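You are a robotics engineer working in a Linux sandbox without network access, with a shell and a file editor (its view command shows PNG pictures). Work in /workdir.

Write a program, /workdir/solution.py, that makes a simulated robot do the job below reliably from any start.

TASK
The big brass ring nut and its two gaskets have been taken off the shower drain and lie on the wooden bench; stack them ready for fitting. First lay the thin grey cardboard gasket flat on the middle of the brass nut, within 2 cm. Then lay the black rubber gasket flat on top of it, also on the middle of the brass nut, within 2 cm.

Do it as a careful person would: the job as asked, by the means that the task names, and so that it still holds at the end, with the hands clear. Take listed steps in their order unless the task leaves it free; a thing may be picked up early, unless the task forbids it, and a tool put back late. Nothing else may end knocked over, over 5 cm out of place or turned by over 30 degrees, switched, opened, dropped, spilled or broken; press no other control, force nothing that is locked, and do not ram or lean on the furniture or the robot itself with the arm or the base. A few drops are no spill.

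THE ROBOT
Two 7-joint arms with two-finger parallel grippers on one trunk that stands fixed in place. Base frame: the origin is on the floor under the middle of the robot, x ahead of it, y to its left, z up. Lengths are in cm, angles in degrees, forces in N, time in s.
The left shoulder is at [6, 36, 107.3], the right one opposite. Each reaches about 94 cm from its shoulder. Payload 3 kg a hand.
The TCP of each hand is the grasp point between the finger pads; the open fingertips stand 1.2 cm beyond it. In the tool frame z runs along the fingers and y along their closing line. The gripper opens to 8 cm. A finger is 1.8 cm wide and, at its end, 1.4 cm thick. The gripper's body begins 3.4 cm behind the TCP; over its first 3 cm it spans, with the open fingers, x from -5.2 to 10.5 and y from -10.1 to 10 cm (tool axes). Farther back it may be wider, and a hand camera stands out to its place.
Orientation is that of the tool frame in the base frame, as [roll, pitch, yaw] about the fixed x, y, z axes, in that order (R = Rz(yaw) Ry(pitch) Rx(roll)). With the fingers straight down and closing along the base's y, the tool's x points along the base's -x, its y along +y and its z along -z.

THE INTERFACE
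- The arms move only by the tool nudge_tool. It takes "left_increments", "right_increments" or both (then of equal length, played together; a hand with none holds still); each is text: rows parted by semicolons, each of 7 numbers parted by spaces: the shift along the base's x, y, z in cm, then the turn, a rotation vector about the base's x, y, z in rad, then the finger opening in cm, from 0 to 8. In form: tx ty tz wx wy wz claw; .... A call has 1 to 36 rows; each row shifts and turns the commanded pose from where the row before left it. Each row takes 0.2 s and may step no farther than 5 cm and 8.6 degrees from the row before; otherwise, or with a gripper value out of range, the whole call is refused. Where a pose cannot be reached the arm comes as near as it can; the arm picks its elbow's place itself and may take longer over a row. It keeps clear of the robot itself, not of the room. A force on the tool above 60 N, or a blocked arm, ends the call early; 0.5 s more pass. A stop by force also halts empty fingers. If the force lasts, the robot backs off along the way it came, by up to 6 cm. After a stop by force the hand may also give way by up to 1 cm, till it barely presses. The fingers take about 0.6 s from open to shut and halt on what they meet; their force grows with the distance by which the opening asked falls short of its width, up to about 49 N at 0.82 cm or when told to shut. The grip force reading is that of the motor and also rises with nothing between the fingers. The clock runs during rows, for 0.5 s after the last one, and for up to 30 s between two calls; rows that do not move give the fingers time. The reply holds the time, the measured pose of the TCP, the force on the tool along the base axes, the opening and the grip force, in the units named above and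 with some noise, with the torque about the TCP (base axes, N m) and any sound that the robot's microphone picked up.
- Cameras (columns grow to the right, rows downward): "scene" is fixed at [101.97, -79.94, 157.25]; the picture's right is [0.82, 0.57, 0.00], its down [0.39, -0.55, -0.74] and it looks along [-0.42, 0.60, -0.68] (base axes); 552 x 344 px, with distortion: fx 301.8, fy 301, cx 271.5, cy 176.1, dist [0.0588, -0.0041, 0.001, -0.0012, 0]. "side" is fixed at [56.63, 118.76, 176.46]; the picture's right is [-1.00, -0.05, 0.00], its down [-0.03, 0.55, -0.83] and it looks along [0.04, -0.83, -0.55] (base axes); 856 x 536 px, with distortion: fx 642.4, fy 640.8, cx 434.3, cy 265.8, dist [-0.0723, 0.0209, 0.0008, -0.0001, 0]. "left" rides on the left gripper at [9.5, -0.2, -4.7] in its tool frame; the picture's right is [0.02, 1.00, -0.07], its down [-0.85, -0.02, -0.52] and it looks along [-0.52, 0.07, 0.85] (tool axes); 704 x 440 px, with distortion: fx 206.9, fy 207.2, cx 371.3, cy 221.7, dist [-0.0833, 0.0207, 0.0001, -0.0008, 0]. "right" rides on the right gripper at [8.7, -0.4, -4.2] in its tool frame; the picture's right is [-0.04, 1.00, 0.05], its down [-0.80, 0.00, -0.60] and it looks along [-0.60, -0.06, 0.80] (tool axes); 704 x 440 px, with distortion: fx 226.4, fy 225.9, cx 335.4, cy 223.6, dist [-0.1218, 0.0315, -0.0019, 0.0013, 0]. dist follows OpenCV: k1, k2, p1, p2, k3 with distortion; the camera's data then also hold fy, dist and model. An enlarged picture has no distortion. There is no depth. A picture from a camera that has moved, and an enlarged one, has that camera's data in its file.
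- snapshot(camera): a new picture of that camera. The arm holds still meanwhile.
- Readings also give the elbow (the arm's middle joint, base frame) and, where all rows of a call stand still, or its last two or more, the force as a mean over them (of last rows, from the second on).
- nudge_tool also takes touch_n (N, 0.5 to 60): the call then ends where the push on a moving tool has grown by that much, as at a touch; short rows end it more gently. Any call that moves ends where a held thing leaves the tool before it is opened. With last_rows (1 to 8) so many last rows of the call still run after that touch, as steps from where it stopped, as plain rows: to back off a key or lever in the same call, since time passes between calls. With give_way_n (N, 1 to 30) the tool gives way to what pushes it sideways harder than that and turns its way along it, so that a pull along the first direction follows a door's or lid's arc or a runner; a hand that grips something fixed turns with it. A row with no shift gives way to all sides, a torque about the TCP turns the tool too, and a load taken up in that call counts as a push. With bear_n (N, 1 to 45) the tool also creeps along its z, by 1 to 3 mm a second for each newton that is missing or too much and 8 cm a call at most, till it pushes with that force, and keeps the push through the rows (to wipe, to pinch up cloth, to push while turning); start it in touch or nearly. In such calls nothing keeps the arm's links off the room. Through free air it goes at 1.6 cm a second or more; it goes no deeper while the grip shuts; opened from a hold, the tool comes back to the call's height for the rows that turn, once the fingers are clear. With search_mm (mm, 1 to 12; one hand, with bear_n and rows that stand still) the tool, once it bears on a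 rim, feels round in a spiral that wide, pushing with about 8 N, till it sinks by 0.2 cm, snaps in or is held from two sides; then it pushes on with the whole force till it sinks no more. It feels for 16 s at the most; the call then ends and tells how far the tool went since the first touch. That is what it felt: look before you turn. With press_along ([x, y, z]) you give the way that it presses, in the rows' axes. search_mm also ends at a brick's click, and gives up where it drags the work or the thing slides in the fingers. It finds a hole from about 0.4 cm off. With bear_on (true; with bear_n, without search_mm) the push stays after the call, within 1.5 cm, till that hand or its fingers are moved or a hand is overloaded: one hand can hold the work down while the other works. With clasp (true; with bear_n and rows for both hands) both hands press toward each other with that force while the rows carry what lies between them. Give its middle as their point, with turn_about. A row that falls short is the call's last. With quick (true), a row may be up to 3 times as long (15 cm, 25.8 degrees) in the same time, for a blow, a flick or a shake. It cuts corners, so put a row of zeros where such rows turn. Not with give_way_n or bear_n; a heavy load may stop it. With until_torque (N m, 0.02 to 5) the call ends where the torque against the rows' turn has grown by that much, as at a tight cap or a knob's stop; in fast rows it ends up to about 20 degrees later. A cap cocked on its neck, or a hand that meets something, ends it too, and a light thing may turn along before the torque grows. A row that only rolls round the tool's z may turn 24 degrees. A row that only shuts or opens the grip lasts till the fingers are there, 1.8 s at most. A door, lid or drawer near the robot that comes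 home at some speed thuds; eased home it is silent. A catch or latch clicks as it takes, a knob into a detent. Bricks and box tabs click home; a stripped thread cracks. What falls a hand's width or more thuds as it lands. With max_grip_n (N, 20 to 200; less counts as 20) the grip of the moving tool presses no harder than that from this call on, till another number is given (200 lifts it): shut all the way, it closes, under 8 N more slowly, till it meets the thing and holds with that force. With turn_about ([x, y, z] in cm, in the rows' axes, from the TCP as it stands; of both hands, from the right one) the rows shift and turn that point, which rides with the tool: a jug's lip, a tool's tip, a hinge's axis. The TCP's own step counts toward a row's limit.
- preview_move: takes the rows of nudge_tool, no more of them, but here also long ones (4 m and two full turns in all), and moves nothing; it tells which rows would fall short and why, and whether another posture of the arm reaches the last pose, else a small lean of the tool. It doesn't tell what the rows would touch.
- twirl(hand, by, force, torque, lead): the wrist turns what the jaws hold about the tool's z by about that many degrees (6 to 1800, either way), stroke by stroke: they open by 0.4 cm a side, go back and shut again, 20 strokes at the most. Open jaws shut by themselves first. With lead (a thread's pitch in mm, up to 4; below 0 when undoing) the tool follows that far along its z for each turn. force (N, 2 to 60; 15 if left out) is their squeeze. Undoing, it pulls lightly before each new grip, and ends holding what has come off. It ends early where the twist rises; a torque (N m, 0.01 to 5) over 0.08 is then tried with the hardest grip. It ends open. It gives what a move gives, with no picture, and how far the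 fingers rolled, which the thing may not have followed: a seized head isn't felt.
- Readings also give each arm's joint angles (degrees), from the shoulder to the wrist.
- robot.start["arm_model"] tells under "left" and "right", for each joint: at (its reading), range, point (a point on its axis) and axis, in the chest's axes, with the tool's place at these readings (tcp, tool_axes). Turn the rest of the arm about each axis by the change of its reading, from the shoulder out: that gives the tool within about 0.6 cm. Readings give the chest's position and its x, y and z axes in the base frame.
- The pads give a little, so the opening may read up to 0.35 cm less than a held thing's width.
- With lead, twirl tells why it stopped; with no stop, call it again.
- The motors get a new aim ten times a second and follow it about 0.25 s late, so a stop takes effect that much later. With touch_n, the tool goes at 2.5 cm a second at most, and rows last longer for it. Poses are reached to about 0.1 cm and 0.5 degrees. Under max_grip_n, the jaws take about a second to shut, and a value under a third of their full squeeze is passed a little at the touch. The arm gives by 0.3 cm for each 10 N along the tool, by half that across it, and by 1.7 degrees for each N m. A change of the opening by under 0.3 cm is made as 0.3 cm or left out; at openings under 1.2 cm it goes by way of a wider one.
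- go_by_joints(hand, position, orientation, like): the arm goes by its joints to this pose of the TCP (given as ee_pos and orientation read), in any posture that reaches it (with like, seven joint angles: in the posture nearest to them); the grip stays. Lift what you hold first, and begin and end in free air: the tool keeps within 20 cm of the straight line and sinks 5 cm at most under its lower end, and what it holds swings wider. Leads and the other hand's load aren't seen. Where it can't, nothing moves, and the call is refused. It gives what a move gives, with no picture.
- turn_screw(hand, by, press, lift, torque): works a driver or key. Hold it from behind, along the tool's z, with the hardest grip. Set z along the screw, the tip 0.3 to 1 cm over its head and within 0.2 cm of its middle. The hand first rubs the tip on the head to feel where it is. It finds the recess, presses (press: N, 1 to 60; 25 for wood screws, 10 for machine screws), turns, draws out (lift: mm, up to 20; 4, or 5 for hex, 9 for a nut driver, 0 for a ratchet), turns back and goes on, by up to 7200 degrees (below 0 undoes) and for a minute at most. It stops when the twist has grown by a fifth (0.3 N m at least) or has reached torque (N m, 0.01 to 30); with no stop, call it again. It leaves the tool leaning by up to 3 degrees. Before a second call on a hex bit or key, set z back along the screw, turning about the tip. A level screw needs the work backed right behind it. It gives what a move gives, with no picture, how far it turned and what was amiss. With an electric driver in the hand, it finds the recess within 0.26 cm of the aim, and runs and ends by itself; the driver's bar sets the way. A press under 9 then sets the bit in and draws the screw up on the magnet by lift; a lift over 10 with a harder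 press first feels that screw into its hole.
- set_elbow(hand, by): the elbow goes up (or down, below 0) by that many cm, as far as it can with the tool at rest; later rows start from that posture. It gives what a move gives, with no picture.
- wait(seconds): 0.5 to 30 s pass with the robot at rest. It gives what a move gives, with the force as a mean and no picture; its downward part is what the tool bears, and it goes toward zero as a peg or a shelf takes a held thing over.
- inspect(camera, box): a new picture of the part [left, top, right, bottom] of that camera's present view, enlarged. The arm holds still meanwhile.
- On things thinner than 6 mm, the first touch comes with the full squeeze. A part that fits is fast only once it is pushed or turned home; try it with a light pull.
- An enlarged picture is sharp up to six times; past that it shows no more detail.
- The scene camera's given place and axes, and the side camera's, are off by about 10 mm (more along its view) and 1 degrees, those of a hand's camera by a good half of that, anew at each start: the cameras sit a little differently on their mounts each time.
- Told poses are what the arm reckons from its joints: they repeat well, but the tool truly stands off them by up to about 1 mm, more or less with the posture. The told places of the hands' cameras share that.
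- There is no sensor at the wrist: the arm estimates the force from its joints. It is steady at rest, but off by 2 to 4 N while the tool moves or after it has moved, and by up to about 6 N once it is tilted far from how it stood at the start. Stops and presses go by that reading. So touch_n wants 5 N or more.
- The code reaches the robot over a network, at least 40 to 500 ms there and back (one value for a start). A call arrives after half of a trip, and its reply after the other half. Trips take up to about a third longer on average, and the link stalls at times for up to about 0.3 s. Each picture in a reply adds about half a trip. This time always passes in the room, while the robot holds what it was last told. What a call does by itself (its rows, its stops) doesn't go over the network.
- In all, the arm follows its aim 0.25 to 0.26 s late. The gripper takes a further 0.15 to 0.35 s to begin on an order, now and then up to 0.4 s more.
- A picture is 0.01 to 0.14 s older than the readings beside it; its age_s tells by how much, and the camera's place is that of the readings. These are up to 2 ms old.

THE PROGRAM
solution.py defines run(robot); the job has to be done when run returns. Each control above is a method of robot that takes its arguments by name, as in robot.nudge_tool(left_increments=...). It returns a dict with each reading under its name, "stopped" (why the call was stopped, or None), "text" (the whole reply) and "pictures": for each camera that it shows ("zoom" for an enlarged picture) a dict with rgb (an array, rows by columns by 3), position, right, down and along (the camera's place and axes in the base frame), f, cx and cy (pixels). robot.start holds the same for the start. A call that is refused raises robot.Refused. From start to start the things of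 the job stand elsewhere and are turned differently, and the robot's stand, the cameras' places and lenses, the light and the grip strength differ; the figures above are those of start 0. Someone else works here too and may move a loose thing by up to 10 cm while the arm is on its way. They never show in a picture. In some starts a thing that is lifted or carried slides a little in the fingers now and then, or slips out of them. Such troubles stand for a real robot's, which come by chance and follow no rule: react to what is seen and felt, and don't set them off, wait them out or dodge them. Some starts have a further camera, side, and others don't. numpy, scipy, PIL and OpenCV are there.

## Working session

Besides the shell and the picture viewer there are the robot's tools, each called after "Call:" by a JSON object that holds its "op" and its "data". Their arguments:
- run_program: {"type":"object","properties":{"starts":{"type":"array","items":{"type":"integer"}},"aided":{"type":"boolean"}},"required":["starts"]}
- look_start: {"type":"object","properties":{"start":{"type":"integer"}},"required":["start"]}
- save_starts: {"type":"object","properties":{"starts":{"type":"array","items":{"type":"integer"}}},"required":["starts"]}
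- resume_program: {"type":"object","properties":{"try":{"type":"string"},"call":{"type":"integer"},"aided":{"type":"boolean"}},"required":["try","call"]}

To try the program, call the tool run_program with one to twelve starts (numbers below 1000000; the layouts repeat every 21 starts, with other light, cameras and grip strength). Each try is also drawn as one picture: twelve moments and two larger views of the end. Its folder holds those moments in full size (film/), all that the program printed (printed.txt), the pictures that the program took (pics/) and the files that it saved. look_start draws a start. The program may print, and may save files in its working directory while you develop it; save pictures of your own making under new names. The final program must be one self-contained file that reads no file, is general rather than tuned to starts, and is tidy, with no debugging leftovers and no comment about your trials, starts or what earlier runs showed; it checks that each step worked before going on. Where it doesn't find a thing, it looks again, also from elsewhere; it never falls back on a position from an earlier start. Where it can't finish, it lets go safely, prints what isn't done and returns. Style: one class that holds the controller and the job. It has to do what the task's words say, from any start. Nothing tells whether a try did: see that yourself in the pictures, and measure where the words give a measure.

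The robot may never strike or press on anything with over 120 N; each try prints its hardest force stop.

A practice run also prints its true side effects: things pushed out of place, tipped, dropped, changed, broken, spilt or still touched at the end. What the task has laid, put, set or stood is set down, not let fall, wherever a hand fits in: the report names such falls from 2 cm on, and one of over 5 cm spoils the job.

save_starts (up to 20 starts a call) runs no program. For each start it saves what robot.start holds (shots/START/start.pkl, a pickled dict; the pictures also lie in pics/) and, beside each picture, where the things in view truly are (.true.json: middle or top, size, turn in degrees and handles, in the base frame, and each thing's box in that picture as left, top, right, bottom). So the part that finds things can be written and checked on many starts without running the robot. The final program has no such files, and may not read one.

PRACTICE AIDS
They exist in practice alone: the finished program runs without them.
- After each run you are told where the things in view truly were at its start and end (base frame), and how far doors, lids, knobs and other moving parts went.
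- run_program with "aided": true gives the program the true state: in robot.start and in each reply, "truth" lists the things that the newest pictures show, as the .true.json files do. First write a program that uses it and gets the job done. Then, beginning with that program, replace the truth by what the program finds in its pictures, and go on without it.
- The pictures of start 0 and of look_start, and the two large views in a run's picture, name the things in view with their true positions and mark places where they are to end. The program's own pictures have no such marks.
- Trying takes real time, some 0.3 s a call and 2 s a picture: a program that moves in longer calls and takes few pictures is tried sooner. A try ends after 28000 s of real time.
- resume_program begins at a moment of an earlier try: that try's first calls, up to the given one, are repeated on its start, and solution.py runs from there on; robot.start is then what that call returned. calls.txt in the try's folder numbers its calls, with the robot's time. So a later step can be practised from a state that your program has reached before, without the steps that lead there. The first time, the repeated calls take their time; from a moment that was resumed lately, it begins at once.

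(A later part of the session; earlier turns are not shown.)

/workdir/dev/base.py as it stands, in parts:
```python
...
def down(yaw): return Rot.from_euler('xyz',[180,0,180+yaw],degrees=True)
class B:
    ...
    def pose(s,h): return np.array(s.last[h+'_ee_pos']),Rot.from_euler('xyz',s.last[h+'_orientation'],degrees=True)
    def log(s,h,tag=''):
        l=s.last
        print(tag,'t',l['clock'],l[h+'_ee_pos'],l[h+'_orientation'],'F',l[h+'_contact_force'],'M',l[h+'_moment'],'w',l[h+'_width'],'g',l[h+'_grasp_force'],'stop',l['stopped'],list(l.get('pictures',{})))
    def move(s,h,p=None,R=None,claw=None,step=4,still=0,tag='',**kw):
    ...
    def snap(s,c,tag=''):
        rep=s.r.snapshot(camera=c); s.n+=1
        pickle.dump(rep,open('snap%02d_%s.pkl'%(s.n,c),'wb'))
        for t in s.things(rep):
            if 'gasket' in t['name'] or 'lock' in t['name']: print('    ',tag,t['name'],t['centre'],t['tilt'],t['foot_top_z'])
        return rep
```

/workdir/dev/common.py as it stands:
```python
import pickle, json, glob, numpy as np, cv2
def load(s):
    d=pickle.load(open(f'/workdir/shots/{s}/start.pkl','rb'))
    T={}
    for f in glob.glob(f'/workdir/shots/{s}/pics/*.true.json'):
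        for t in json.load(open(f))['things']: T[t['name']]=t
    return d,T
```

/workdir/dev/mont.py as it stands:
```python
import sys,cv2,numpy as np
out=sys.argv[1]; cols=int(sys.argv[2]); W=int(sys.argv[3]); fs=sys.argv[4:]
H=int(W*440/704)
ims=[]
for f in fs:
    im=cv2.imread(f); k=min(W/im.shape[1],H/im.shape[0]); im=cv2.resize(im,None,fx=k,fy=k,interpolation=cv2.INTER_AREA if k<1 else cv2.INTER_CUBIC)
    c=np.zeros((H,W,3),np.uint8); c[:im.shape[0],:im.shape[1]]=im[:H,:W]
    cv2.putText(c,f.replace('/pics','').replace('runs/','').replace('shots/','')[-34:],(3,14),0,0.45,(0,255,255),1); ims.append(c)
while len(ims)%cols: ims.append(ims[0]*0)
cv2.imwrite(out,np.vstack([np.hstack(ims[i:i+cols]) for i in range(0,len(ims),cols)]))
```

Call:
{"op": "run_program", "data": {"starts": [0,8,9], "aided": true}}

```text
start 0: the program ran to its end; ended at 69 s after 38 calls; force stops 0; side effects: none; picture: runs/006_start0/film.png
truly, at the start (base frame, cm): cardboard gasket middle [71.2, 27.1, 84.3], turned 121.0 degrees; brass lock nut middle [77.6, -16.3, 84.9], turned 126.0 degrees; flat rubber gasket middle [73.7, -51.6, 84.4], turned -110.0 degrees
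truly, at the end (base frame, cm): cardboard gasket middle [71.0, 26.9, 84.3], turned 125.0 degrees; brass lock nut middle [77.6, -16.3, 84.9], turned 126.0 degrees; flat rubber gasket middle [73.7, -51.6, 84.4], turned -110.0 degrees; long pvc pipe middle [84.1, 9.5, 92.3], turned 83.0 degrees
-0.07, -0.11] w 2.97 g 0.2 stop None []
 t 4.7 [71.11, 32.23, 86.87] [179.9, 0.1, 180.0] F [0.1, 1.1, 0.4] M [-0.05, 0.05, -0.12] w 2.97 g 0.0 stop None []
 t 7.7 [71.21, 32.24, 85.56] [180.0, 0.0, 180.0] F [-1.0, 1.4, 0.2] M [-0.21, -0.29, 0.0] w 2.97 g 0.0 stop stopped in row 11 (left hand): the force on the tool changed by as much as was asked; the commanded pose now lies on the row's line, as far along as the tool got []
bear t 9.7 [71.21, 32.24, 85.56] [180.0, 0.0, 180.0] F [-4.3, 1.8, 7.9] M [-0.24, -0.19, -0.02] w 2.97 g 0.0 stop None []
    9.7 2.97 0.0 [([71.2, 27.1, 84.3], 0)]
shut t 13.2 [71.29, 32.21, 85.57] [-179.9, 0.1, -180.0] F [-0.3, 1.2, 9.3] M [0.01, -0.03, 0.05] w 1.23 g 17.0 stop None []
    13.2 1.23 17.0 [([71.3, 27.0, 84.4], 0)]
 t 16.0 [71.13, 32.25, 88.89] [-179.9, 0.1, -180.0] F [-1.1, -0.3, -0.3] M [0.16, -0.27, -0.15] w 1.23 g 17.7 stop None []
    16.0 1.23 17.7 [([71.1, 27.0, 87.7], 0)]
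    20.3 1.23 17.9 [([71.1, 27.0, 87.7], 0)]
    24.5 1.23 17.7 [([71.1, 27.0, 87.7], 1)]
    28.7 1.23 17.7 [([71.1, 27.0, 87.7], 1)]
    33.0 1.23 17.7 [([71.1, 27.0, 87.7], 1)]
    37.2 1.23 17.4 [([71.1, 27.0, 87.7], 1)]
    41.5 1.23 17.8 [([71.1, 27.0, 87.7], 1)]
    45.7 1.23 17.3 [([71.1, 27.0, 87.7], 1)]
 t 52.3 [71.22, 32.19, 96.32] [-179.9, 0.1, -180.0] F [0.2, 0.0, -0.4] M [0.01, -0.01, -0.18] w 1.23 g 17.5 stop None []
    52.3 1.23 17.5 [([71.2, 27.0, 95.1], 1)]
 t 55.2 [71.22, 32.24, 89.31] [-179.9, 0.1, -180.0] F [0.2, 0.1, 0.0] M [-0.04, -0.13, -0.03] w 1.23 g 17.7 stop None []
    55.2 1.23 17.7 [([71.2, 27.0, 88.1], 1)]
 t 57.8 [71.18, 32.25, 96.28] [-179.9, 0.1, 179.9] F [0.2, -0.2, -0.4] M [-0.05, -0.15, -0.12] w 1.23 g 17.2 stop None []
    57.8 1.23 17.2 [([71.2, 27.0, 95.1], 1)]
 t 60.5 [71.23, 32.27, 89.28] [-179.9, 0.1, 179.9] F [-0.1, 0.6, 0.7] M [-0.09, -0.18, 0.12] w 1.23 g 17.6 stop None []
    60.5 1.23 17.6 [([71.2, 27.1, 88.1], 1)]
 t 63.3 [71.2, 32.16, 96.3] [-179.9, 0.1, 179.9] F [0.2, 0.3, -1.0] M [0.12, -0.1, -0.08] w 1.23 g 18.0 stop None []
    63.3 1.23 18.0 [([71.2, 27.0, 95.1], 1)]
 t 66.2 [71.22, 32.24, 89.29] [-179.9, 0.1, 179.9] F [-0.2, 0.7, 1.1] M [-0.06, -0.14, -0.07] w 1.23 g 17.3 stop None []
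    66.2 1.23 17.3 [([71.2, 27.0, 88.1], 2)]
 t 67.9 [71.16, 32.23, 91.96] [-179.9, 0.2, 179.9] F [-0.3, 0.7, -1.2] M [0.07, -0.12, -0.35] w 0.14 g 0.0 stop stopped in row 4 (left hand): the held thing left the tool; the commanded pose is now the measured one []
    67.9 0.14 0.0 [([71.0, 26.9, 84.3], 0)]

start 8: the program ran to its end; ended at 56 s after 28 calls; force stops 0; side effects: card gasket was dropped, not set down; picture: runs/006_start8/film.png
truly, at the start (base frame, cm): cardboard gasket middle [53.3, 32.1, 73.7], turned -162.0 degrees; brass lock nut middle [58.9, 12.6, 74.2], turned 47.0 degrees; flat rubber gasket middle [67.6, -3.4, 73.8], turned 162.0 degrees; lid middle [73.3, -23.3, 82.9], turned 51.0 degrees; washing soda tub middle [73.3, -23.3, 78.3], turned 51.0 degrees; flat screwdriver middle [85.7, 64.3, 75.1], turned 11.0 degrees
truly, at the end (base frame, cm): cardboard gasket middle [52.2, 27.6, 73.7], turned -160.0 degrees; brass lock nut middle [58.9, 12.6, 74.2], turned 47.0 degrees; flat rubber gasket middle [67.6, -3.4, 73.8], turned 162.0 degrees; lid middle [73.3, -23.3, 82.9], turned 51.0 degrees; washing soda tub middle [73.3, -23.3, 78.3], turned 51.0 degrees; flat screwdriver middle [85.7, 64.3, 75.1], turned 11.0 degrees
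 t 1.6 [53.29, 36.55, 97.56] [-180.0, 0.1, -179.9] F [0.3, 0.0, 1.1] M [-0.07, -0.04, -0.01] w 3.03 g 0.1 stop None []
 t 3.7 [53.31, 36.6, 76.18] [-180.0, 0.1, -179.9] F [-0.1, -0.5, -0.4] M [0.07, -0.14, 0.03] w 3.03 g 0.1 stop None []
 t 6.8 [53.35, 36.61, 74.85] [-179.9, -0.1, 179.7] F [-0.6, 0.5, -0.4] M [0.0, -0.09, 0.11] w 3.03 g 0.1 stop stopped in row 11 (left hand): the force on the tool changed by as much as was asked; the commanded pose now lies on the row's line, as far along as the tool got []
bear t 8.8 [53.35, 36.59, 74.84] [180.0, 0.0, 179.8] F [-1.6, 1.9, 9.3] M [-0.01, 0.01, 0.1] w 3.03 g 0.8 stop None []
    8.8 3.03 0.8 [([53.3, 32.1, 73.7], 0)]
shut t 12.0 [53.39, 36.56, 74.84] [-180.0, 0.2, 179.8] F [-0.9, -1.9, 8.2] M [0.17, -0.09, 0.05] w 1.09 g 16.8 stop None []
    12.0 1.09 16.8 [([53.4, 32.2, 73.7], 0)]
 t 15.0 [53.24, 36.56, 78.25] [-180.0, 0.1, 179.7] F [0.2, 0.5, -1.4] M [-0.17, -0.07, 0.13] w 1.09 g 17.0 stop None []
    15.0 1.09 17.0 [([53.2, 32.2, 77.1], 0)]
    19.4 1.09 16.9 [([53.2, 32.2, 77.1], 1)]
    23.8 1.09 16.6 [([53.2, 32.2, 77.1], 1)]
    28.1 1.09 16.8 [([53.2, 32.2, 77.1], 1)]
    32.6 1.09 16.4 [([53.2, 32.2, 77.1], 1)]
    36.9 1.09 16.8 [([53.2, 32.2, 77.1], 1)]
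    41.4 1.09 16.2 [([53.2, 32.2, 77.1], 1)]
    45.7 1.09 16.0 [([53.2, 32.2, 77.1], 1)]
 t 52.6 [53.27, 36.57, 85.61] [-179.7, -0.3, 179.8] F [0.3, 0.2, -2.1] M [-0.11, -0.03, -0.11] w 0.37 g 0.1 stop stopped in row 8 (left hand): the held thing left the tool; the commanded pose is now the measured one []
    52.6 0.37 0.1 [([52.2, 27.6, 73.7], 0)]
 t 55.7 [53.25, 36.54, 78.58] [-179.7, -0.3, 179.7] F [2.1, -0.5, -0.2] M [0.02, 0.14, -0.01] w 0.0 g 15.9 stop None []
    55.7 0.0 15.9 [([52.2, 27.6, 73.7], 0)]

start 9: the program ran to its end; ended at 21 s after 11 calls; force stops 0; side effects: none; picture: runs/006_start9/film.png
truly, at the start (base frame, cm): cardboard gasket middle [59.9, 69.7, 80.8], turned 19.0 degrees; brass lock nut middle [59.4, 12.7, 81.4], turned -128.0 degrees; flat rubber gasket middle [66.9, -11.5, 80.9], turned -18.0 degrees; long pvc pipe middle [63.7, 29.2, 88.5], turned -129.0 degrees
truly, at the end (base frame, cm): cardboard gasket middle [59.6, 69.8, 80.8], turned 17.0 degrees; brass lock nut middle [59.4, 12.7, 81.4], turned -128.0 degrees; flat rubber gasket middle [66.9, -11.5, 80.9], turned -18.0 degrees; steel parts tray middle [82.7, 87.5, 81.9], turned -84.0 degrees; flat screwdriver middle [91.6, 65.0, 82.3], turned 24.0 degrees; long pvc pipe middle [63.7, 29.2, 88.5], turned -129.0 degrees; water pump pliers middle [104.9, 85.2, 81.6], turned -78.0 degrees
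 t 3.3 [59.82, 74.72, 104.72] [180.0, 0.1, -180.0] F [0.7, 0.4, -0.5] M [-0.14, 0.14, 0.03] w 2.97 g 0.1 stop None []
 t 5.3 [59.87, 74.6, 83.21] [-180.0, -0.1, -179.9] F [0.2, 0.3, -0.3] M [-0.11, 0.08, 0.13] w 2.97 g 0.0 stop None []
 t 8.6 [59.84, 74.68, 81.96] [-180.0, -0.1, -179.9] F [1.0, -0.6, 1.2] M [0.03, 0.04, 0.21] w 2.97 g 0.1 stop stopped in row 13 (left hand): the force on the tool changed by as much as was asked; the commanded pose now lies on the row's line, as far along as the tool got []
bear t 10.6 [59.84, 74.69, 81.96] [-180.0, 0.0, -179.9] F [-1.8, -2.3, 8.6] M [-0.02, 0.08, 0.22] w 2.97 g 0.9 stop None []
    10.6 2.97 0.9 [([59.9, 69.7, 80.8], 0)]
shut t 14.2 [59.91, 74.71, 81.95] [179.9, 0.1, 180.0] F [0.9, 0.6, 7.7] M [-0.13, 0.09, 0.22] w 1.17 g 20.2 stop None []
    14.2 1.17 20.2 [([59.9, 69.8, 80.8], 0)]
 t 16.6 [59.81, 74.62, 84.55] [179.9, 0.1, -179.9] F [-0.6, 0.2, -0.2] M [0.07, 0.0, 0.06] w 0.63 g 0.1 stop stopped in row 7 (left hand): the held thing left the tool; the commanded pose is now the measured one []
    16.6 0.63 0.1 [([59.6, 69.8, 80.8], 0)]
    20.9 0.0 0.0 [([59.6, 69.8, 80.8], 0)]
```

```bash
cd /workdir; cat >> dev/common.py <<'E'
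def project(p,P):
    d=np.asarray(P,float)-np.asarray(p['position'])
    z=d@np.asarray(p['along']); zz=np.where(z>0.5,z,np.nan)
    x=d@np.asarray(p['right'])/zz; y=d@np.asarray(p['down'])/zz
    if p.get('dist') is not None:
        k1,k2,p1,p2,k3=p['dist']; r2=x*x+y*y; k=1+r2*(k1+r2*(k2+r2*k3))
        x,y=x*k+2*p1*x*y+p2*(r2+2*x*x), y*k+p1*(r2+2*y*y)+2*p2*x*y
    return np.stack([p['cx']+p['f']*x,p['cy']+p.get('fy',p['f'])*y],-1)
def top(p,z,x0=25,x1=110,y0=-90,y1=95,res=0.2):
    X,Y=np.meshgrid(np.arange(x1,x0,-res),np.arange(y1,y0,-res),indexing='ij')
    uv=np.nan_to_num(project(p,np.stack([X,Y,X*0+z],-1)),nan=-1e4).clip(-1e4,1e4).astype(np.float32)
    return cv2.remap(p['rgb'],uv[...,0],uv[...,1],cv2.INTER_LINEAR)
def grid(im,x0=25,x1=110,y0=-90,y1=95,res=0.2):
    im=im[:,:,::-1].copy()
    for x in range(int(np.ceil(x0/10)*10),int(x1),10):
        for y in range(int(np.ceil(y0/10)*10),int(y1),10):
            c=(int((y1-y)/res),int((x1-x)/res)); cv2.circle(im,c,1,(255,0,255),-1)
            if y==0: cv2.putText(im,str(x),c,0,0.35,(255,0,255),1)
            if x==50: cv2.putText(im,str(y),(c[0],c[1]+10),0,0.35,(255,255,0),1)
    return im
def pic(path):
    p=json.load(open(path[:-4]+'.json')); p={k:(np.array(v) if isinstance(v,list) else v) for k,v in p.items()}
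    p['rgb']=cv2.imread(path)[:,:,::-1].copy(); return p
E
python3 -c "
import sys; sys.path.insert(0,'dev')
from common import *
rows=[]
for s in [0,4]:
    d,T=load(s); z=T['brass lock nut']['foot_top_z'][0]
    ims=[grid(top(d['pictures'][c],z)) for c in ['scene','side','left','right']]
    rows+=[np.hstack(ims[:2]),np.hstack(ims[2:])]
cv2.imwrite('dev/m.png',np.vstack(rows))
"
```

```text
(no output)
```

View /workdir/dev/m.png

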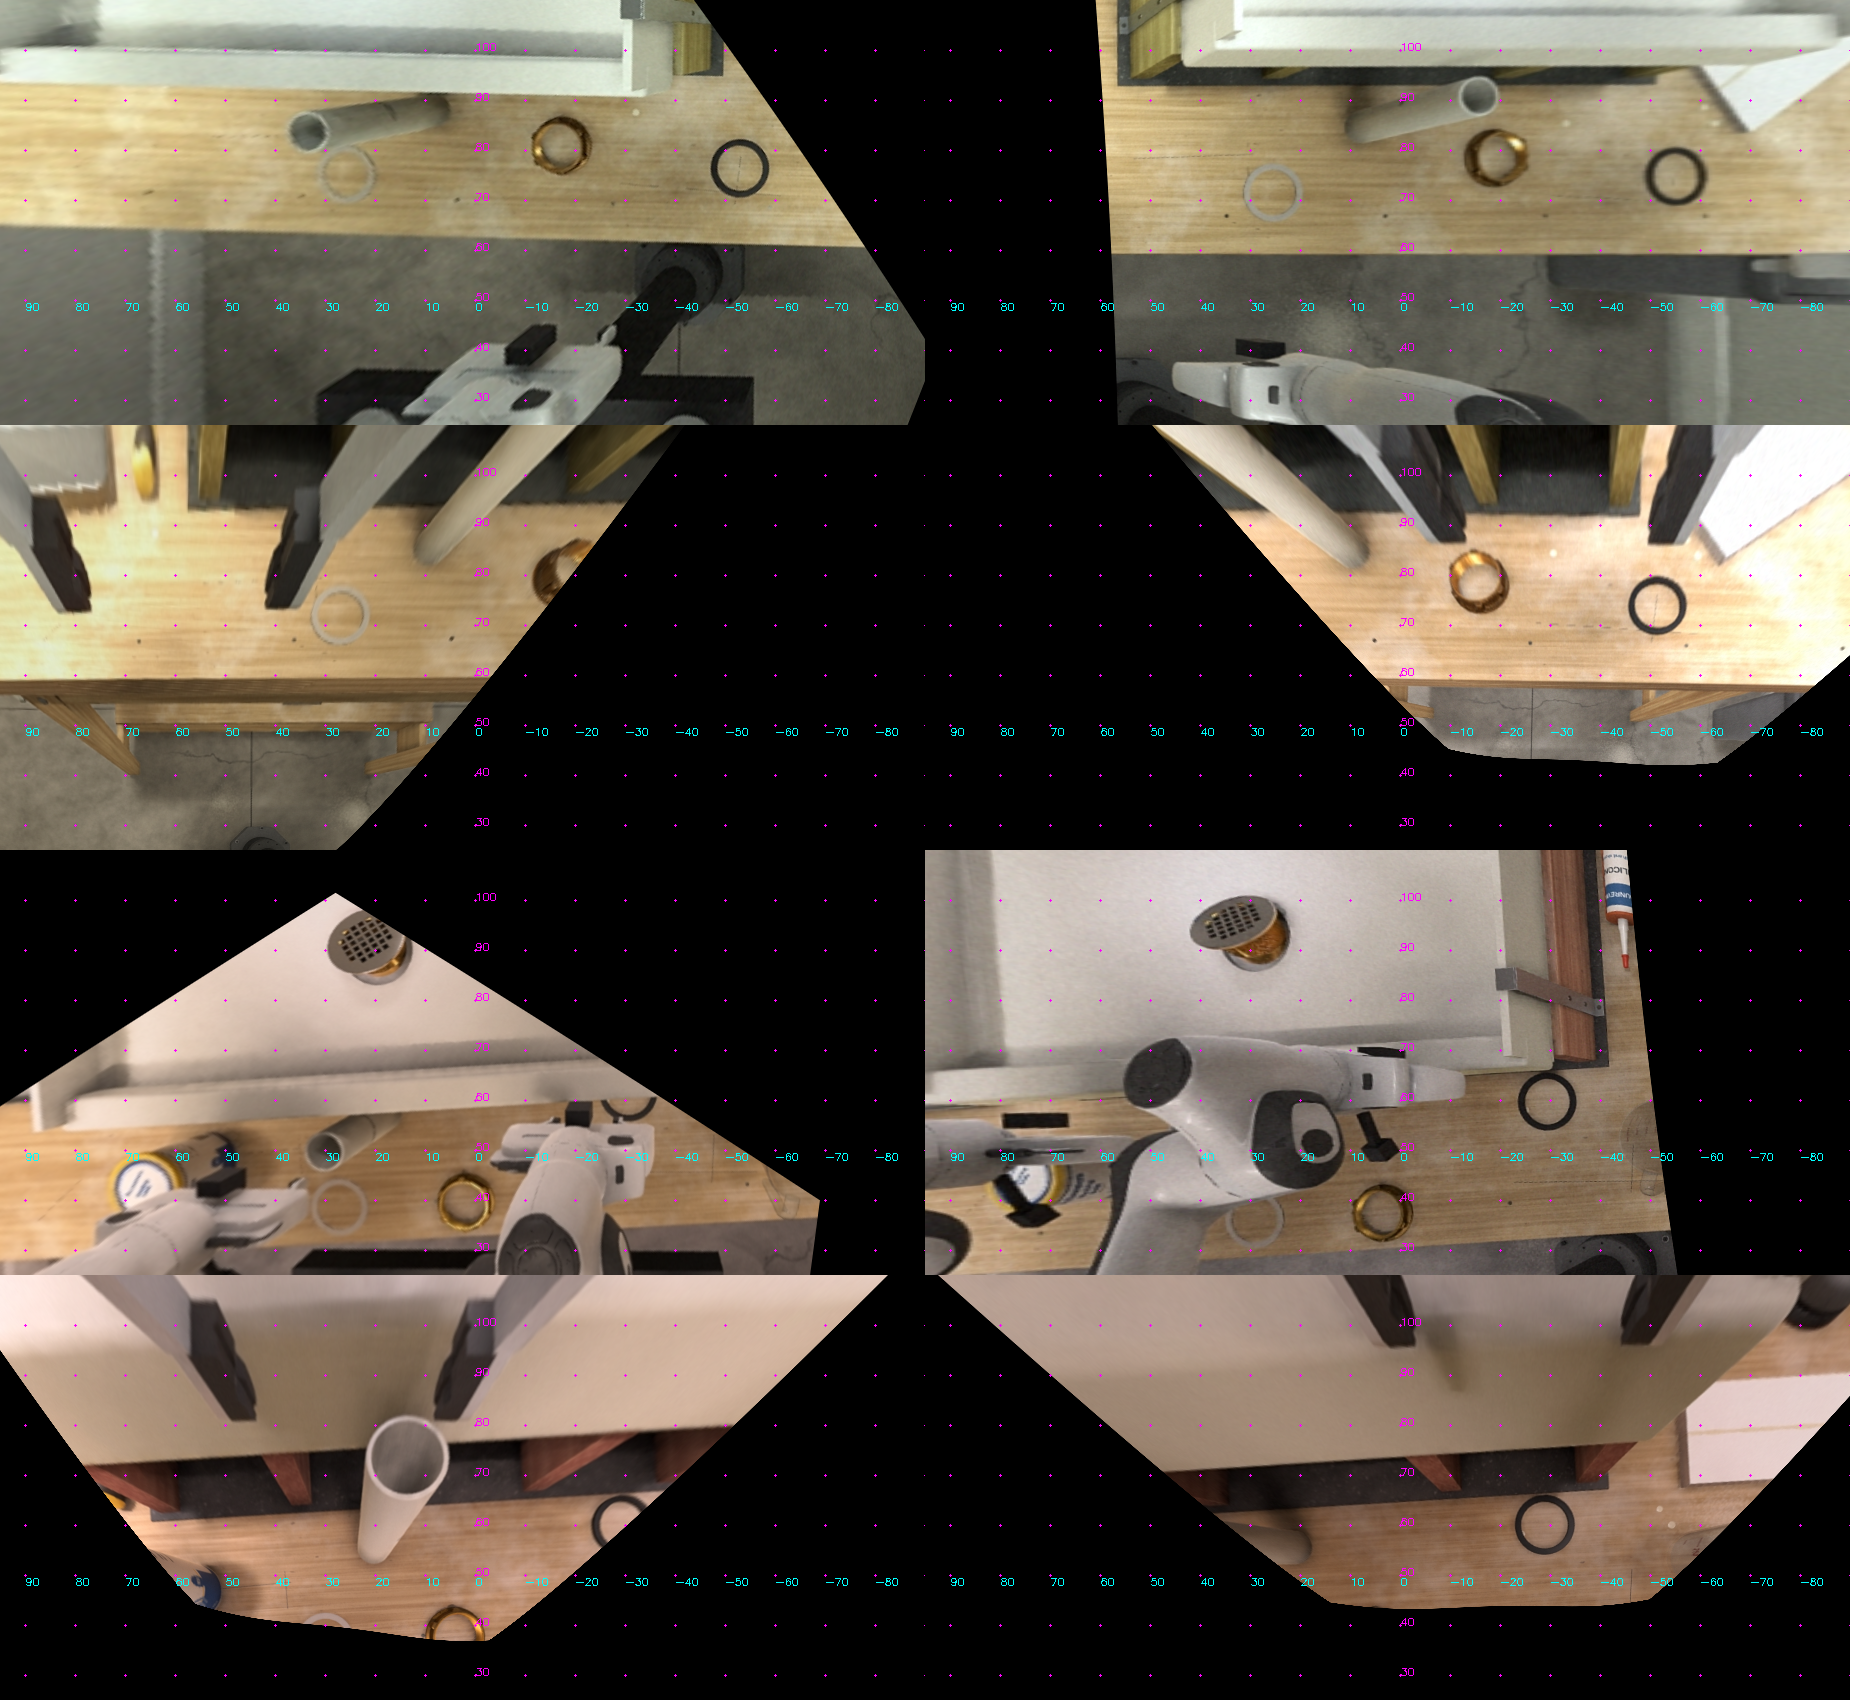

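```bash
cd /workdir; cat dev/base.py > solution.py; cat >> solution.py <<'E'
def run(robot):
    b=B(robot)
    def shake(h,name,g,z,n):
        b.log=lambda *a:None
        for k in range(n):
            r=b.move(h,[g[0],g[1],z+(14 if k%2==0 else 4)],step=1)
            rep=robot.snapshot(camera=h)
            t=[t for t in rep['truth'] if name==t['name']]
            if t: print('   ',r['clock'],r[h+'_width'],r[h+'_grasp_force'],np.round(np.array(t[0]['centre'])-r[h+'_ee_pos'],2),t[0]['tilt'],r['stopped'])
            if r['stopped'] or r[h+'_width']<0.3: break
        del b.log
        b.move(h,[g[0],g[1],z+2.5],step=2);b.move(h,[g[0],g[1],z+0.5],step=0.15,touch_n=6); b.move(h,claw=3); b.move(h,[g[0],g[1],z+25])
    h='left'
    t=b.T['cardboard gasket']; c=np.array(t['centre']); z=t['foot_top_z'][0]; R=t['size'][0]/2
    if abs(z-84.3)<0.2:
        g=c+[-R*0.89,0,0]
        b.move(h,[g[0],g[1],z+24],down(-90),claw=3)
        b.move(h,[g[0],g[1],z+2.5],down(-90))
        b.move(h,[g[0],g[1],z+0.5],down(-90),step=0.15,touch_n=6)
        b.move(h,claw=0,still=4,max_grip_n=20,tag='shut')
        p=b.pose(h)[0]; b.move(h,p+[0,0,0.3],step=0.15)
        g2=np.array([59.2+2.2-R*0.89,g[1],p[2]])
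        b.move(h,g2+[0,0,0.3],step=1); b.move(h,g2,step=0.1); b.snap(h); b.move(h,claw=1.9,still=2); b.snap(h)
        b.move(h,g2-[0,0,0.7],step=0.15,touch_n=6); b.move(h,claw=0,still=4,tag='shut'); b.snap(h)
        b.move(h,g2+[0,0,3],step=0.5); b.move(h,g+[0,0,4],step=1)
        shake(h,'cardboard gasket',g,z,16)
    h='right'
    t=b.T['flat rubber gasket']; c=np.array(t['centre']); z=t['foot_top_z'][0]; R=t['size'][0]/2
    g=c+[0,-R*0.89,0]
    b.move(h,[g[0],g[1],z+24],down(0),claw=3)
    b.move(h,[g[0],g[1],z+2.5],down(0))
    b.move(h,[g[0],g[1],z+0.5],down(0),step=0.15,touch_n=6)
    b.move(h,claw=0,still=4,max_grip_n=20,tag='shut')
    shake(h,'flat rubber gasket',g,z,16)
E
sed -i "s/'stop',l\['stopped'\],list(l.get('pictures',{})))/'stop',(l['stopped'] or '')[15:75])/; s/,'M',l\[h+'_moment'\]//" solution.py dev/base.py
```

```text
(no output)
```

Call:
{"op": "run_program", "data": {"starts": [0,8,9,10], "aided": true}}

```text
start 0: the program ran to its end; ended at 87 s after 45 calls; force stops 0; side effects: none; picture: runs/007_start0/film.png
truly, at the start (base frame, cm): cardboard gasket middle [71.2, 27.1, 84.3], turned 121.0 degrees; brass lock nut middle [77.6, -16.3, 84.9], turned 126.0 degrees; flat rubber gasket middle [73.7, -51.6, 84.4], turned -110.0 degrees
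truly, at the end (base frame, cm): cardboard gasket middle [70.5, 27.8, 84.3], turned 128.0 degrees; brass lock nut middle [77.6, -16.3, 84.9], turned 126.0 degrees; flat rubber gasket middle [72.9, -52.0, 84.4], turned -119.0 degrees; long pvc pipe middle [84.1, 9.5, 92.3], turned 83.0 degrees; glued solid-surface test panel middle [99.8, -71.5, 84.9], turned -55.0 degrees
-0.5, -0.4] w 1.89 g 0.0 stop 
      cardboard gasket [71.5, 27.8, 84.3] 0 [84.3, 84.4]
      brass lock nut [77.6, -16.3, 84.9] 0 [84.3, 85.6]
      flat rubber gasket [73.7, -51.6, 84.4] 0 [84.3, 84.6]
 t 21.0 [56.31, 27.11, 85.04] [179.6, 0.1, 89.9] F [0.1, 0.0, -0.1] w 1.89 g 0.0 stop 
shut t 23.6 [56.32, 27.12, 85.05] [179.6, 0.1, 89.9] F [0.1, 0.0, 0.0] w 0.0 g 10.7 stop 
      cardboard gasket [71.5, 27.8, 84.3] 0 [84.3, 84.4]
      brass lock nut [77.6, -16.3, 84.9] 0 [84.3, 85.6]
      flat rubber gasket [73.7, -51.6, 84.4] 0 [84.3, 84.6]
 t 26.4 [56.3, 27.08, 88.68] [179.6, 0.1, 89.9] F [0.7, 0.7, -0.7] w 0.0 g 11.6 stop 
 t 29.2 [66.1, 27.07, 88.22] [179.7, 0.1, 89.9] F [-0.9, 0.3, 1.3] w 0.0 g 11.4 stop 
    32.2 0.0 10.7 [  5.39   0.73 -14.07] 0 None
 t 34.6 [66.06, 27.14, 86.78] [179.6, 0.1, 89.9] F [-0.2, 0.7, 0.9] w 0.0 g 11.7 stop 
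 t 37.8 [66.16, 27.17, 85.74] [179.6, 0.1, 89.9] F [-0.6, 0.3, 0.6] w 0.0 g 11.2 stop 12 (left hand): the force on the tool changed by as much as 
 t 39.2 [66.15, 27.17, 85.74] [179.6, 0.1, 89.9] F [-0.7, 0.2, 0.6] w 3.01 g 0.0 stop 
 t 41.2 [66.07, 27.08, 109.25] [179.6, 0.1, 89.9] F [0.2, 0.7, -1.0] w 3.01 g 0.1 stop 
 t 43.6 [73.6, -56.66, 108.32] [179.8, -0.2, -179.7] F [1.5, -0.3, 1.0] w 3.04 g 0.0 stop 
 t 45.6 [73.79, -56.71, 86.76] [-179.7, 0.2, 179.7] F [1.8, 1.0, 1.6] w 3.04 g 0.1 stop 
 t 48.9 [73.7, -56.71, 85.54] [-180.0, 0.2, 179.8] F [1.5, 0.0, 1.3] w 3.04 g 0.1 stop 12 (right hand): the force on the tool changed by as much as
shut t 52.1 [73.71, -56.71, 85.55] [-179.9, 0.2, 179.8] F [1.6, -0.1, 1.6] w 1.23 g 17.9 stop 
    55.5 1.23 17.6 [-0.12  4.76 -2.81] 24 None
    58.9 1.23 17.7 [-0.1   4.87 -2.47] 19 None
    62.4 1.23 17.9 [-0.09  4.76 -2.88] 24 None
    65.6 1.23 17.6 [-0.06  4.82 -2.52] 19 None
    68.9 1.23 17.8 [-0.06  4.74 -2.9 ] 24 None
    72.3 1.23 17.9 [-0.04  4.81 -2.5 ] 19 None
    75.8 1.23 17.6 [-0.05  4.76 -2.86] 23 None
    77.8 0.0 18.9 [ -0.83   4.71 -10.66] 0 stopped in row 4 (right hand): the held thing left the tool; the commanded pose is now the measured one
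 t 80.0 [73.73, -56.77, 86.8] [-179.9, 0.1, 179.7] F [0.8, -1.3, 0.7] w 0.0 g 19.3 stop 
 t 82.9 [73.68, -56.78, 85.93] [-180.0, 0.0, 179.8] F [3.0, 0.0, 1.6] w 0.0 g 19.2 stop 10 (right hand): the force on the tool changed by as much as
 t 84.4 [73.69, -56.77, 85.92] [-180.0, 0.1, 179.8] F [3.0, 0.2, 1.6] w 3.01 g 0.0 stop 
 t 86.4 [73.67, -56.69, 109.28] [-179.9, 0.1, 179.7] F [3.1, -1.2, 1.2] w 3.01 g 0.0 stop

start 8: the program ran to its end; ended at 41 s after 22 calls; force stops 0; side effects: none; picture: runs/007_start8/film.png
truly, at the start (base frame, cm): cardboard gasket middle [53.3, 32.1, 73.7], turned -162.0 degrees; brass lock nut middle [58.9, 12.6, 74.2], turned 47.0 degrees; flat rubber gasket middle [67.6, -3.4, 73.8], turned 162.0 degrees; lid middle [73.3, -23.3, 82.9], turned 51.0 degrees; washing soda tub middle [73.3, -23.3, 78.3], turned 51.0 degrees; flat screwdriver middle [85.7, 64.3, 75.1], turned 11.0 degrees
truly, at the end (base frame, cm): cardboard gasket middle [53.3, 32.1, 73.7], turned -162.0 degrees; brass lock nut middle [58.9, 12.6, 74.2], turned 47.0 degrees; flat rubber gasket middle [65.3, -2.9, 73.8], turned 124.0 degrees; lid middle [73.3, -23.3, 82.9], turned 51.0 degrees; washing soda tub middle [73.3, -23.3, 78.3], turned 51.0 degrees; steel drain strainer middle [101.5, 12.1, 84.4], turned -134.0 degrees; flat steel drain key middle [101.2, 12.4, 83.2], turned -139.0 degrees; inner caulking nut middle [101.5, 12.1, 82.5], turned -134.0 degrees; brass shower drain middle [101.5, 12.1, 82.0], turned -134.0 degrees; flat screwdriver middle [85.7, 64.3, 75.1], turned 11.0 degrees; ribbed rubber pipe seal middle [101.5, 12.1, 80.9], turned -134.0 degrees
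 t 1.7 [67.57, -7.78, 97.62] [-179.9, -0.1, 180.0] F [-0.7, -0.9, 0.4] w 3.06 g 0.0 stop 
 t 3.8 [67.69, -7.93, 76.15] [180.0, 0.1, 180.0] F [-0.3, -1.4, 0.8] w 3.06 g 0.0 stop 
 t 7.0 [67.57, -7.75, 74.85] [180.0, 0.0, 180.0] F [0.3, -1.3, 2.0] w 3.06 g 0.1 stop 12 (right hand): the force on the tool changed by as much as
shut t 9.8 [67.58, -7.76, 74.86] [180.0, 0.1, 180.0] F [0.3, -1.3, 2.0] w 1.09 g 21.1 stop 
    13.3 1.09 20.5 [-0.05  4.35 -1.41] 5 None
    16.8 1.09 20.9 [ 0.02  4.31 -1.5 ] 5 None
    20.4 1.09 21.6 [ 0.04  4.35 -1.51] 6 None
    23.9 1.09 20.9 [ 0.03  4.34 -1.52] 8 None
    27.5 1.09 20.4 [ 0.01  4.12 -1.9 ] 19 None
    31.1 1.09 20.9 [-0.04  4.12 -1.95] 20 None
    32.8 0.2 0.0 [-2.36  4.7  -5.98] 0 stopped in row 3 (right hand): the held thing left the tool; the commanded pose is now the measured one
 t 34.5 [67.61, -7.85, 76.14] [179.9, 0.2, 180.0] F [0.4, -0.8, 0.8] w 0.0 g 18.1 stop 
 t 37.4 [67.64, -7.8, 75.17] [179.9, 0.2, 180.0] F [0.8, -0.4, 1.0] w 0.0 g 18.0 stop 10 (right hand): the force on the tool changed by as much as
 t 38.8 [67.56, -7.83, 75.2] [179.9, 0.2, 180.0] F [1.1, 0.4, 0.7] w 2.99 g 0.0 stop 
 t 40.9 [67.64, -7.91, 98.57] [179.9, 0.3, 180.0] F [0.2, -0.9, 0.1] w 2.99 g 0.1 stop

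start 9: the program ran to its end; ended at 30 s after 16 calls; force stops 0; side effects: none; picture: runs/007_start9/film.png
truly, at the start (base frame, cm): cardboard gasket middle [59.9, 69.7, 80.8], turned 19.0 degrees; brass lock nut middle [59.4, 12.7, 81.4], turned -128.0 degrees; flat rubber gasket middle [66.9, -11.5, 80.9], turned -18.0 degrees; long pvc pipe middle [63.7, 29.2, 88.5], turned -129.0 degrees
truly, at the end (base frame, cm): cardboard gasket middle [59.9, 69.7, 80.8], turned 19.0 degrees; brass lock nut middle [59.4, 12.7, 81.4], turned -128.0 degrees; flat rubber gasket middle [66.4, -12.0, 80.9], turned -21.0 degrees
 t 1.7 [66.9, -16.39, 104.72] [179.9, 0.0, -179.8] F [-1.4, 1.2, -0.8] w 2.97 g 0.0 stop 
 t 3.7 [66.87, -16.51, 83.17] [-180.0, 0.0, -180.0] F [0.3, 1.0, 0.8] w 2.97 g 0.1 stop 
 t 7.0 [66.92, -16.4, 81.94] [-180.0, 0.0, -180.0] F [-0.6, 0.2, -1.0] w 2.97 g 0.0 stop 12 (right hand): the force on the tool changed by as much as
shut t 10.0 [66.92, -16.39, 81.94] [-180.0, 0.0, -180.0] F [-2.1, 0.5, -0.9] w 1.2 g 18.4 stop 
    13.4 1.2 18.1 [-0.07  4.54 -2.31] 26 None
    16.7 1.2 18.4 [-0.08  4.65 -1.96] 22 None
    19.9 1.2 17.9 [-0.11  4.55 -2.34] 27 None
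    21.7 0.81 0.0 [ -0.5    4.36 -10.94] 0 stopped in row 3 (right hand): the held thing left the tool; the commanded pose is now the measured one
 t 23.9 [66.97, -16.47, 83.16] [-179.9, 0.0, -180.0] F [-0.5, 1.5, -2.7] w 0.0 g 37.1 stop 
 t 26.6 [66.87, -16.46, 82.32] [-179.9, 0.0, -180.0] F [-0.1, 0.0, -1.7] w 0.0 g 37.4 stop 9 (right hand): the force on the tool changed by as much as 
 t 28.0 [66.87, -16.46, 82.32] [-179.9, 0.0, -180.0] F [0.2, 0.3, -1.6] w 3.0 g 0.1 stop 
 t 29.9 [66.89, -16.47, 105.71] [-179.9, 0.0, -180.0] F [-0.6, 1.5, 0.5] w 3.0 g 0.1 stop

start 10: the program ran to its end; ended at 63 s after 40 calls; force stops 0; side effects: none; picture: runs/007_start10/film.png
truly, at the start (base frame, cm): cardboard gasket middle [59.9, 8.5, 75.1], turned 139.0 degrees; brass lock nut middle [70.2, -14.4, 75.6], turned -128.0 degrees; flat rubber gasket middle [65.1, -33.2, 75.1], turned 152.0 degrees; long pvc pipe middle [59.9, -50.4, 82.1], turned -2.0 degrees; short pvc pipe middle [77.7, -44.5, 79.8], turned -133.0 degrees
truly, at the end (base frame, cm): cardboard gasket middle [59.9, 8.5, 75.1], turned 139.0 degrees; brass lock nut middle [70.2, -14.4, 75.6], turned -128.0 degrees; flat rubber gasket middle [65.2, -33.3, 75.1], turned 151.0 degrees; long pvc pipe middle [59.9, -50.4, 82.1], turned -2.0 degrees; short pvc pipe middle [77.7, -44.5, 79.8], turned -133.0 degrees
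 t 1.8 [65.12, -37.8, 98.93] [180.0, -0.1, -179.9] F [1.5, -1.3, 0.1] w 3.02 g 0.1 stop 
 t 3.6 [65.13, -37.7, 77.51] [180.0, 0.1, -179.9] F [1.3, -2.5, 0.2] w 3.02 g 0.0 stop 
 t 6.7 [65.15, -37.67, 76.22] [180.0, 0.1, -179.9] F [0.3, -2.9, -0.4] w 3.02 g 0.1 stop 12 (right hand): the force on the tool changed by as much as
shut t 9.8 [65.15, -37.66, 76.24] [-180.0, 0.1, 179.6] F [-0.3, -2.9, -0.2] w 1.11 g 22.9 stop 
    13.0 1.11 22.7 [ 0.03  4.44 -1.33] 2 None
    15.8 1.11 22.9 [ 0.04  4.43 -1.39] 2 None
    18.6 1.11 22.6 [ 0.11  4.44 -1.28] 2 None
    21.4 1.11 22.7 [ 0.08  4.43 -1.38] 2 None
    24.2 1.11 22.0 [ 0.12  4.44 -1.29] 2 None
    27.0 1.11 22.5 [ 0.05  4.42 -1.26] 2 None
    29.9 1.11 22.9 [ 0.1   4.44 -1.23] 1 None
    32.7 1.11 23.0 [ 0.07  4.46 -1.23] 1 None
    35.5 1.11 22.8 [ 0.1   4.46 -1.32] 1 None
    38.5 1.11 22.8 [ 0.13  4.43 -1.31] 1 None
    41.3 1.11 22.1 [ 0.09  4.43 -1.23] 1 None
    44.4 1.11 22.6 [ 0.1   4.52 -1.25] 1 None
    47.2 1.11 22.8 [ 0.11  4.45 -1.35] 2 None
    50.0 1.11 23.1 [ 0.14  4.44 -1.34] 2 None
    52.9 1.11 22.5 [ 0.15  4.43 -1.39] 2 None
    55.8 1.11 22.1 [ 0.15  4.42 -1.42] 4 None
 t 56.8 [65.04, -37.76, 77.55] [-180.0, 0.2, 179.6] F [-0.5, -2.3, 0.6] w 1.11 g 22.6 stop 
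 t 59.9 [65.1, -37.77, 76.19] [-180.0, 0.2, 179.6] F [0.8, -1.8, -0.3] w 1.11 g 22.6 stop 12 (right hand): the force on the tool changed by as much as
 t 61.1 [65.1, -37.77, 76.19] [-180.0, 0.2, 179.6] F [0.8, -1.8, -0.1] w 3.0 g 0.0 stop 
 t 62.9 [65.07, -37.76, 100.06] [-180.0, 0.2, 179.6] F [1.9, -1.0, -2.2] w 3.0 g 0.1 stop
```

```bash
cd /workdir; head -12 runs/007_start0/printed.txt | cut -c1-170; ls runs/007_start0/pics/*.png runs/007_start9/pics/*right.png| tr '\n' ' '; python3 dev/mont.py dev/m.png 3 560 $(ls runs/007_start0/pics/*right.png | sed -n 2,4p)  $(ls runs/007_start9/pics/*right.png | sed -n 2,4p) $(ls runs/006_start0/pics/*zoom.png | sed -n 1,3p)
```

```text
 t 3.1 [66.14, 27.01, 108.29] [-179.7, -0.2, 90.1] F [-0.6, 0.6, 0.0] w 2.97 g 0.2 stop 
 t 5.1 [66.03, 27.14, 86.74] [179.7, 0.1, 89.9] F [0.8, 0.5, 0.4] w 2.97 g 0.0 stop 
 t 8.1 [66.05, 27.13, 85.56] [179.7, 0.1, 89.9] F [-0.6, 0.7, 0.9] w 2.97 g 0.2 stop 11 (left hand): the force on the tool changed by as much as 
shut t 10.8 [66.08, 27.14, 85.73] [179.6, 0.1, 89.9] F [-0.6, 1.3, 1.1] w 0.0 g 37.9 stop 3 (left hand): the held thing left the tool; the commanded p
 t 12.1 [66.09, 27.13, 85.97] [179.6, 0.1, 89.9] F [0.0, 1.0, -0.3] w 0.0 g 37.5 stop 
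 t 14.9 [56.31, 27.14, 86.12] [179.5, 0.1, 89.9] F [0.7, -0.3, -0.8] w 0.0 g 37.7 stop 
 t 16.5 [56.23, 27.07, 85.72] [179.6, 0.1, 89.9] F [0.1, -0.5, -0.4] w 0.0 g 37.6 stop 
      cardboard gasket [71.5, 27.8, 84.3] 0 [84.3, 84.4]
      brass lock nut [77.6, -16.3, 84.9] 0 [84.3, 85.6]
      flat rubber gasket [73.7, -51.6, 84.4] 0 [84.3, 84.6]
 t 18.7 [56.23, 27.08, 85.72] [179.6, 0.1, 89.9] F [0.2, -0.5, -0.4] w 1.89 g 0.0 stop 
      cardboard gasket [71.5, 27.8, 84.3] 0 [84.3, 84.4]
runs/007_start0/pics/000_left.png runs/007_start0/pics/000_right.png runs/007_start0/pics/000_scene.png runs/007_start0/pics/000_side.png runs/007_start0/pics/011_left.png runs/007_start0/pics/013_left.png runs/007_start0/pics/017_left.png runs/007_start0/pics/022_left.png runs/007_start0/pics/036_right.png runs/007_start0/pics/038_right.png runs/007_start0/pics/041_right.png runs/007_start0/pics/043_right.png runs/007_start0/pics/046_right.png runs/007_start0/pics/048_right.png runs/007_start0/pics/051_right.png runs/007_start0/pics/053_right.png runs/007_start9/pics/000_right.png runs/007_start9/pics/008_right.png runs/007_start9/pics/010_right.png runs/007_start9/pics/013_right.png runs/007_start9/pics/015_right.png 
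```

View /workdir/dev/m.png

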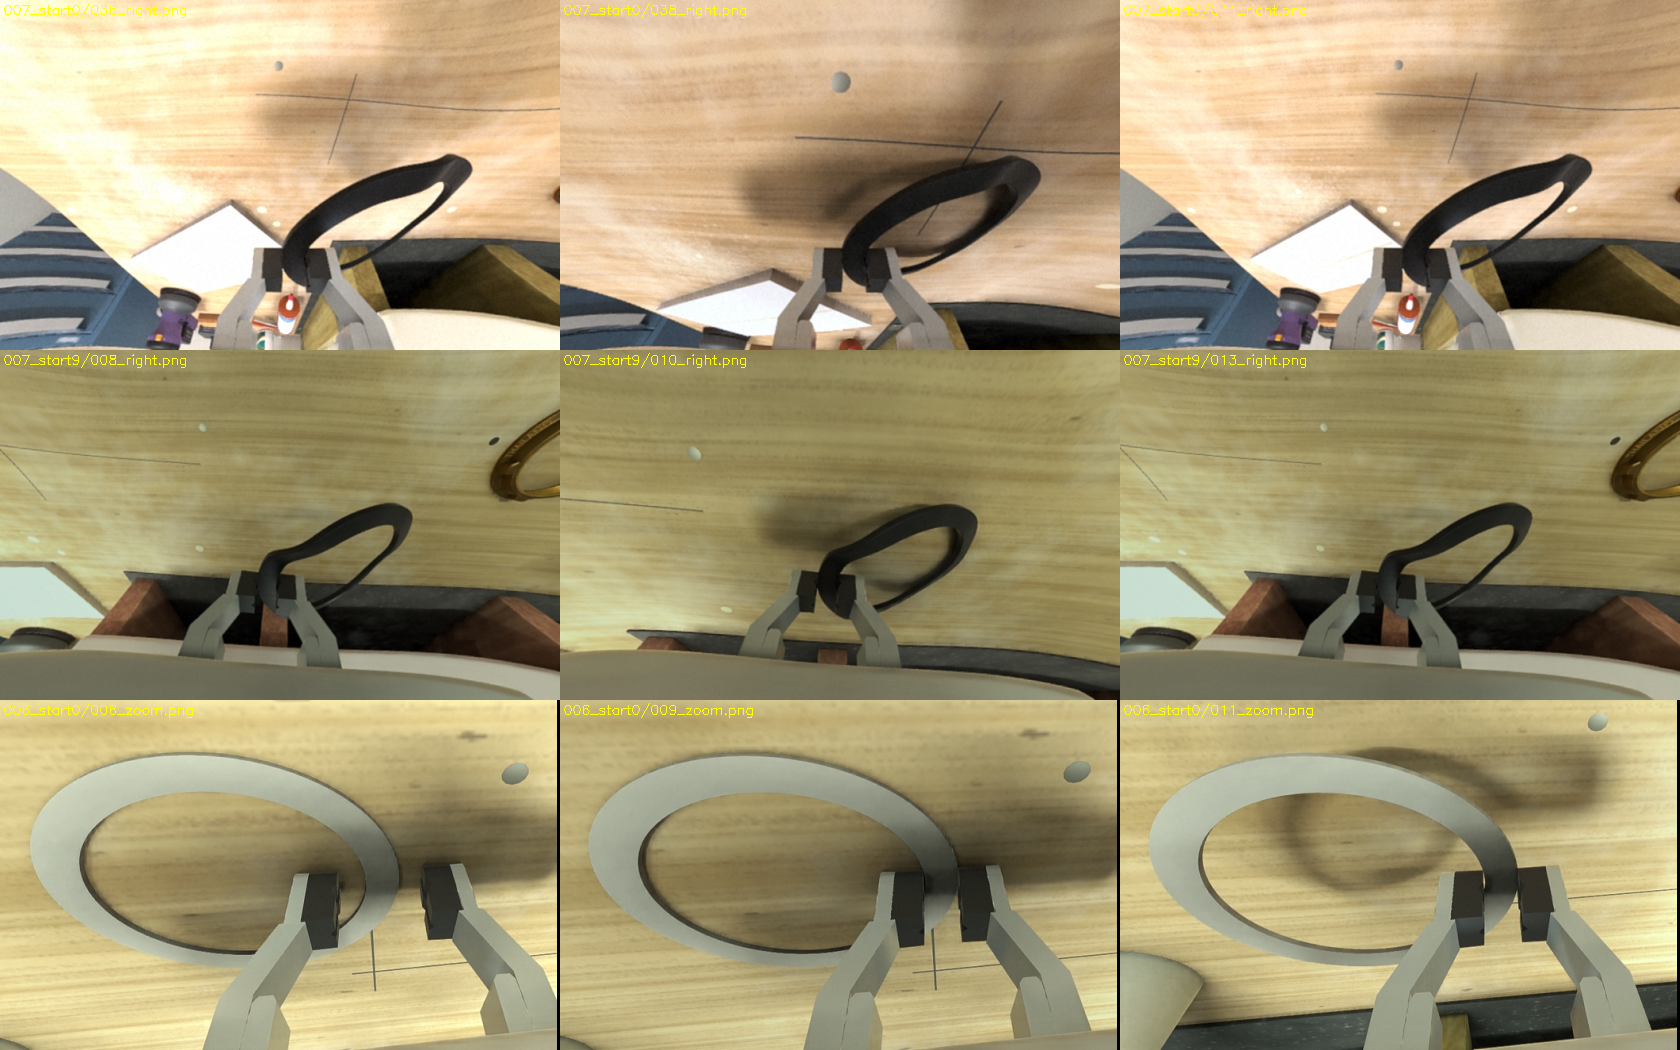

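```bash
cd /workdir; cat dev/base.py > solution.py; cat >> solution.py <<'E'
def run(robot):
    b=B(robot)
    names=['cardboard gasket','brass lock nut','flat rubber gasket']
    z=b.T[names[1]]['foot_top_z'][0]
    xs=[b.T[n]['centre'][0] for n in names]; xm=(min(xs)+max(xs))/2
    yaw={'left':0,'right':0}; out=[]; T=dict(b.T)
    def both(goals):
        n=1; D={}
        for h,(x,y,zz,w) in goals.items():
            sy=36 if h=='left' else -36
            r=8.8+np.sqrt(69**2-(zz+20.7-107.3)**2); x=min(x,6+np.sqrt(r*r-(y-sy)**2))
            d=np.array([x,y,zz])-b.pose(h)[0]; dw=w-yaw[h]; yaw[h]=w; D[h]=np.r_[d,0,0,np.radians(dw)]
            n=max(n,int(np.ceil(np.linalg.norm(d)/4.5)),int(np.ceil(abs(dw)/8.4)))
        b.last=robot.nudge_tool(**{h+'_increments':';'.join([' '.join('%.5f'%v for v in d/n)+' 0.5']*n+['0 0 0 0 0 0 0.5']) for h,d in D.items()})
        for h in goals:
            rep=robot.snapshot(camera=h)
            for t in rep['truth']: T[t['name']]=t
            out.append(dict(cam=h,pic=rep['pictures'][h],pos=b.last[h+'_ee_pos'],ori=b.last[h+'_orientation'],q=b.last[h+'_joint angles'],truth=rep['truth'],stopped=b.last['stopped']))
    H=z+28
    both({'left':(48,28,H+4,0),'right':(48,-28,H+4,0)})
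    both({'left':(xm-3,60,H,0),'right':(xm-3,-12,H,0)})
    both({'left':(xm-3,36,H,0),'right':(xm-3,-36,H,0)})
    both({'left':(xm-3,12,H,0),'right':(xm-3,-60,H,0)})
    both({'left':(xm+3,17,H,-175),'right':(xm+3,-48,H,175)})
    both({'left':(xm+3,48,H,-175),'right':(xm+3,-17,H,175)})
    pickle.dump(dict(views=out,T=T,T0=b.T,start=robot.start),open('survey.pkl','wb'))
    print([ (v['stopped']) for v in out if v['stopped']])
E
```

```text
(no output)
```

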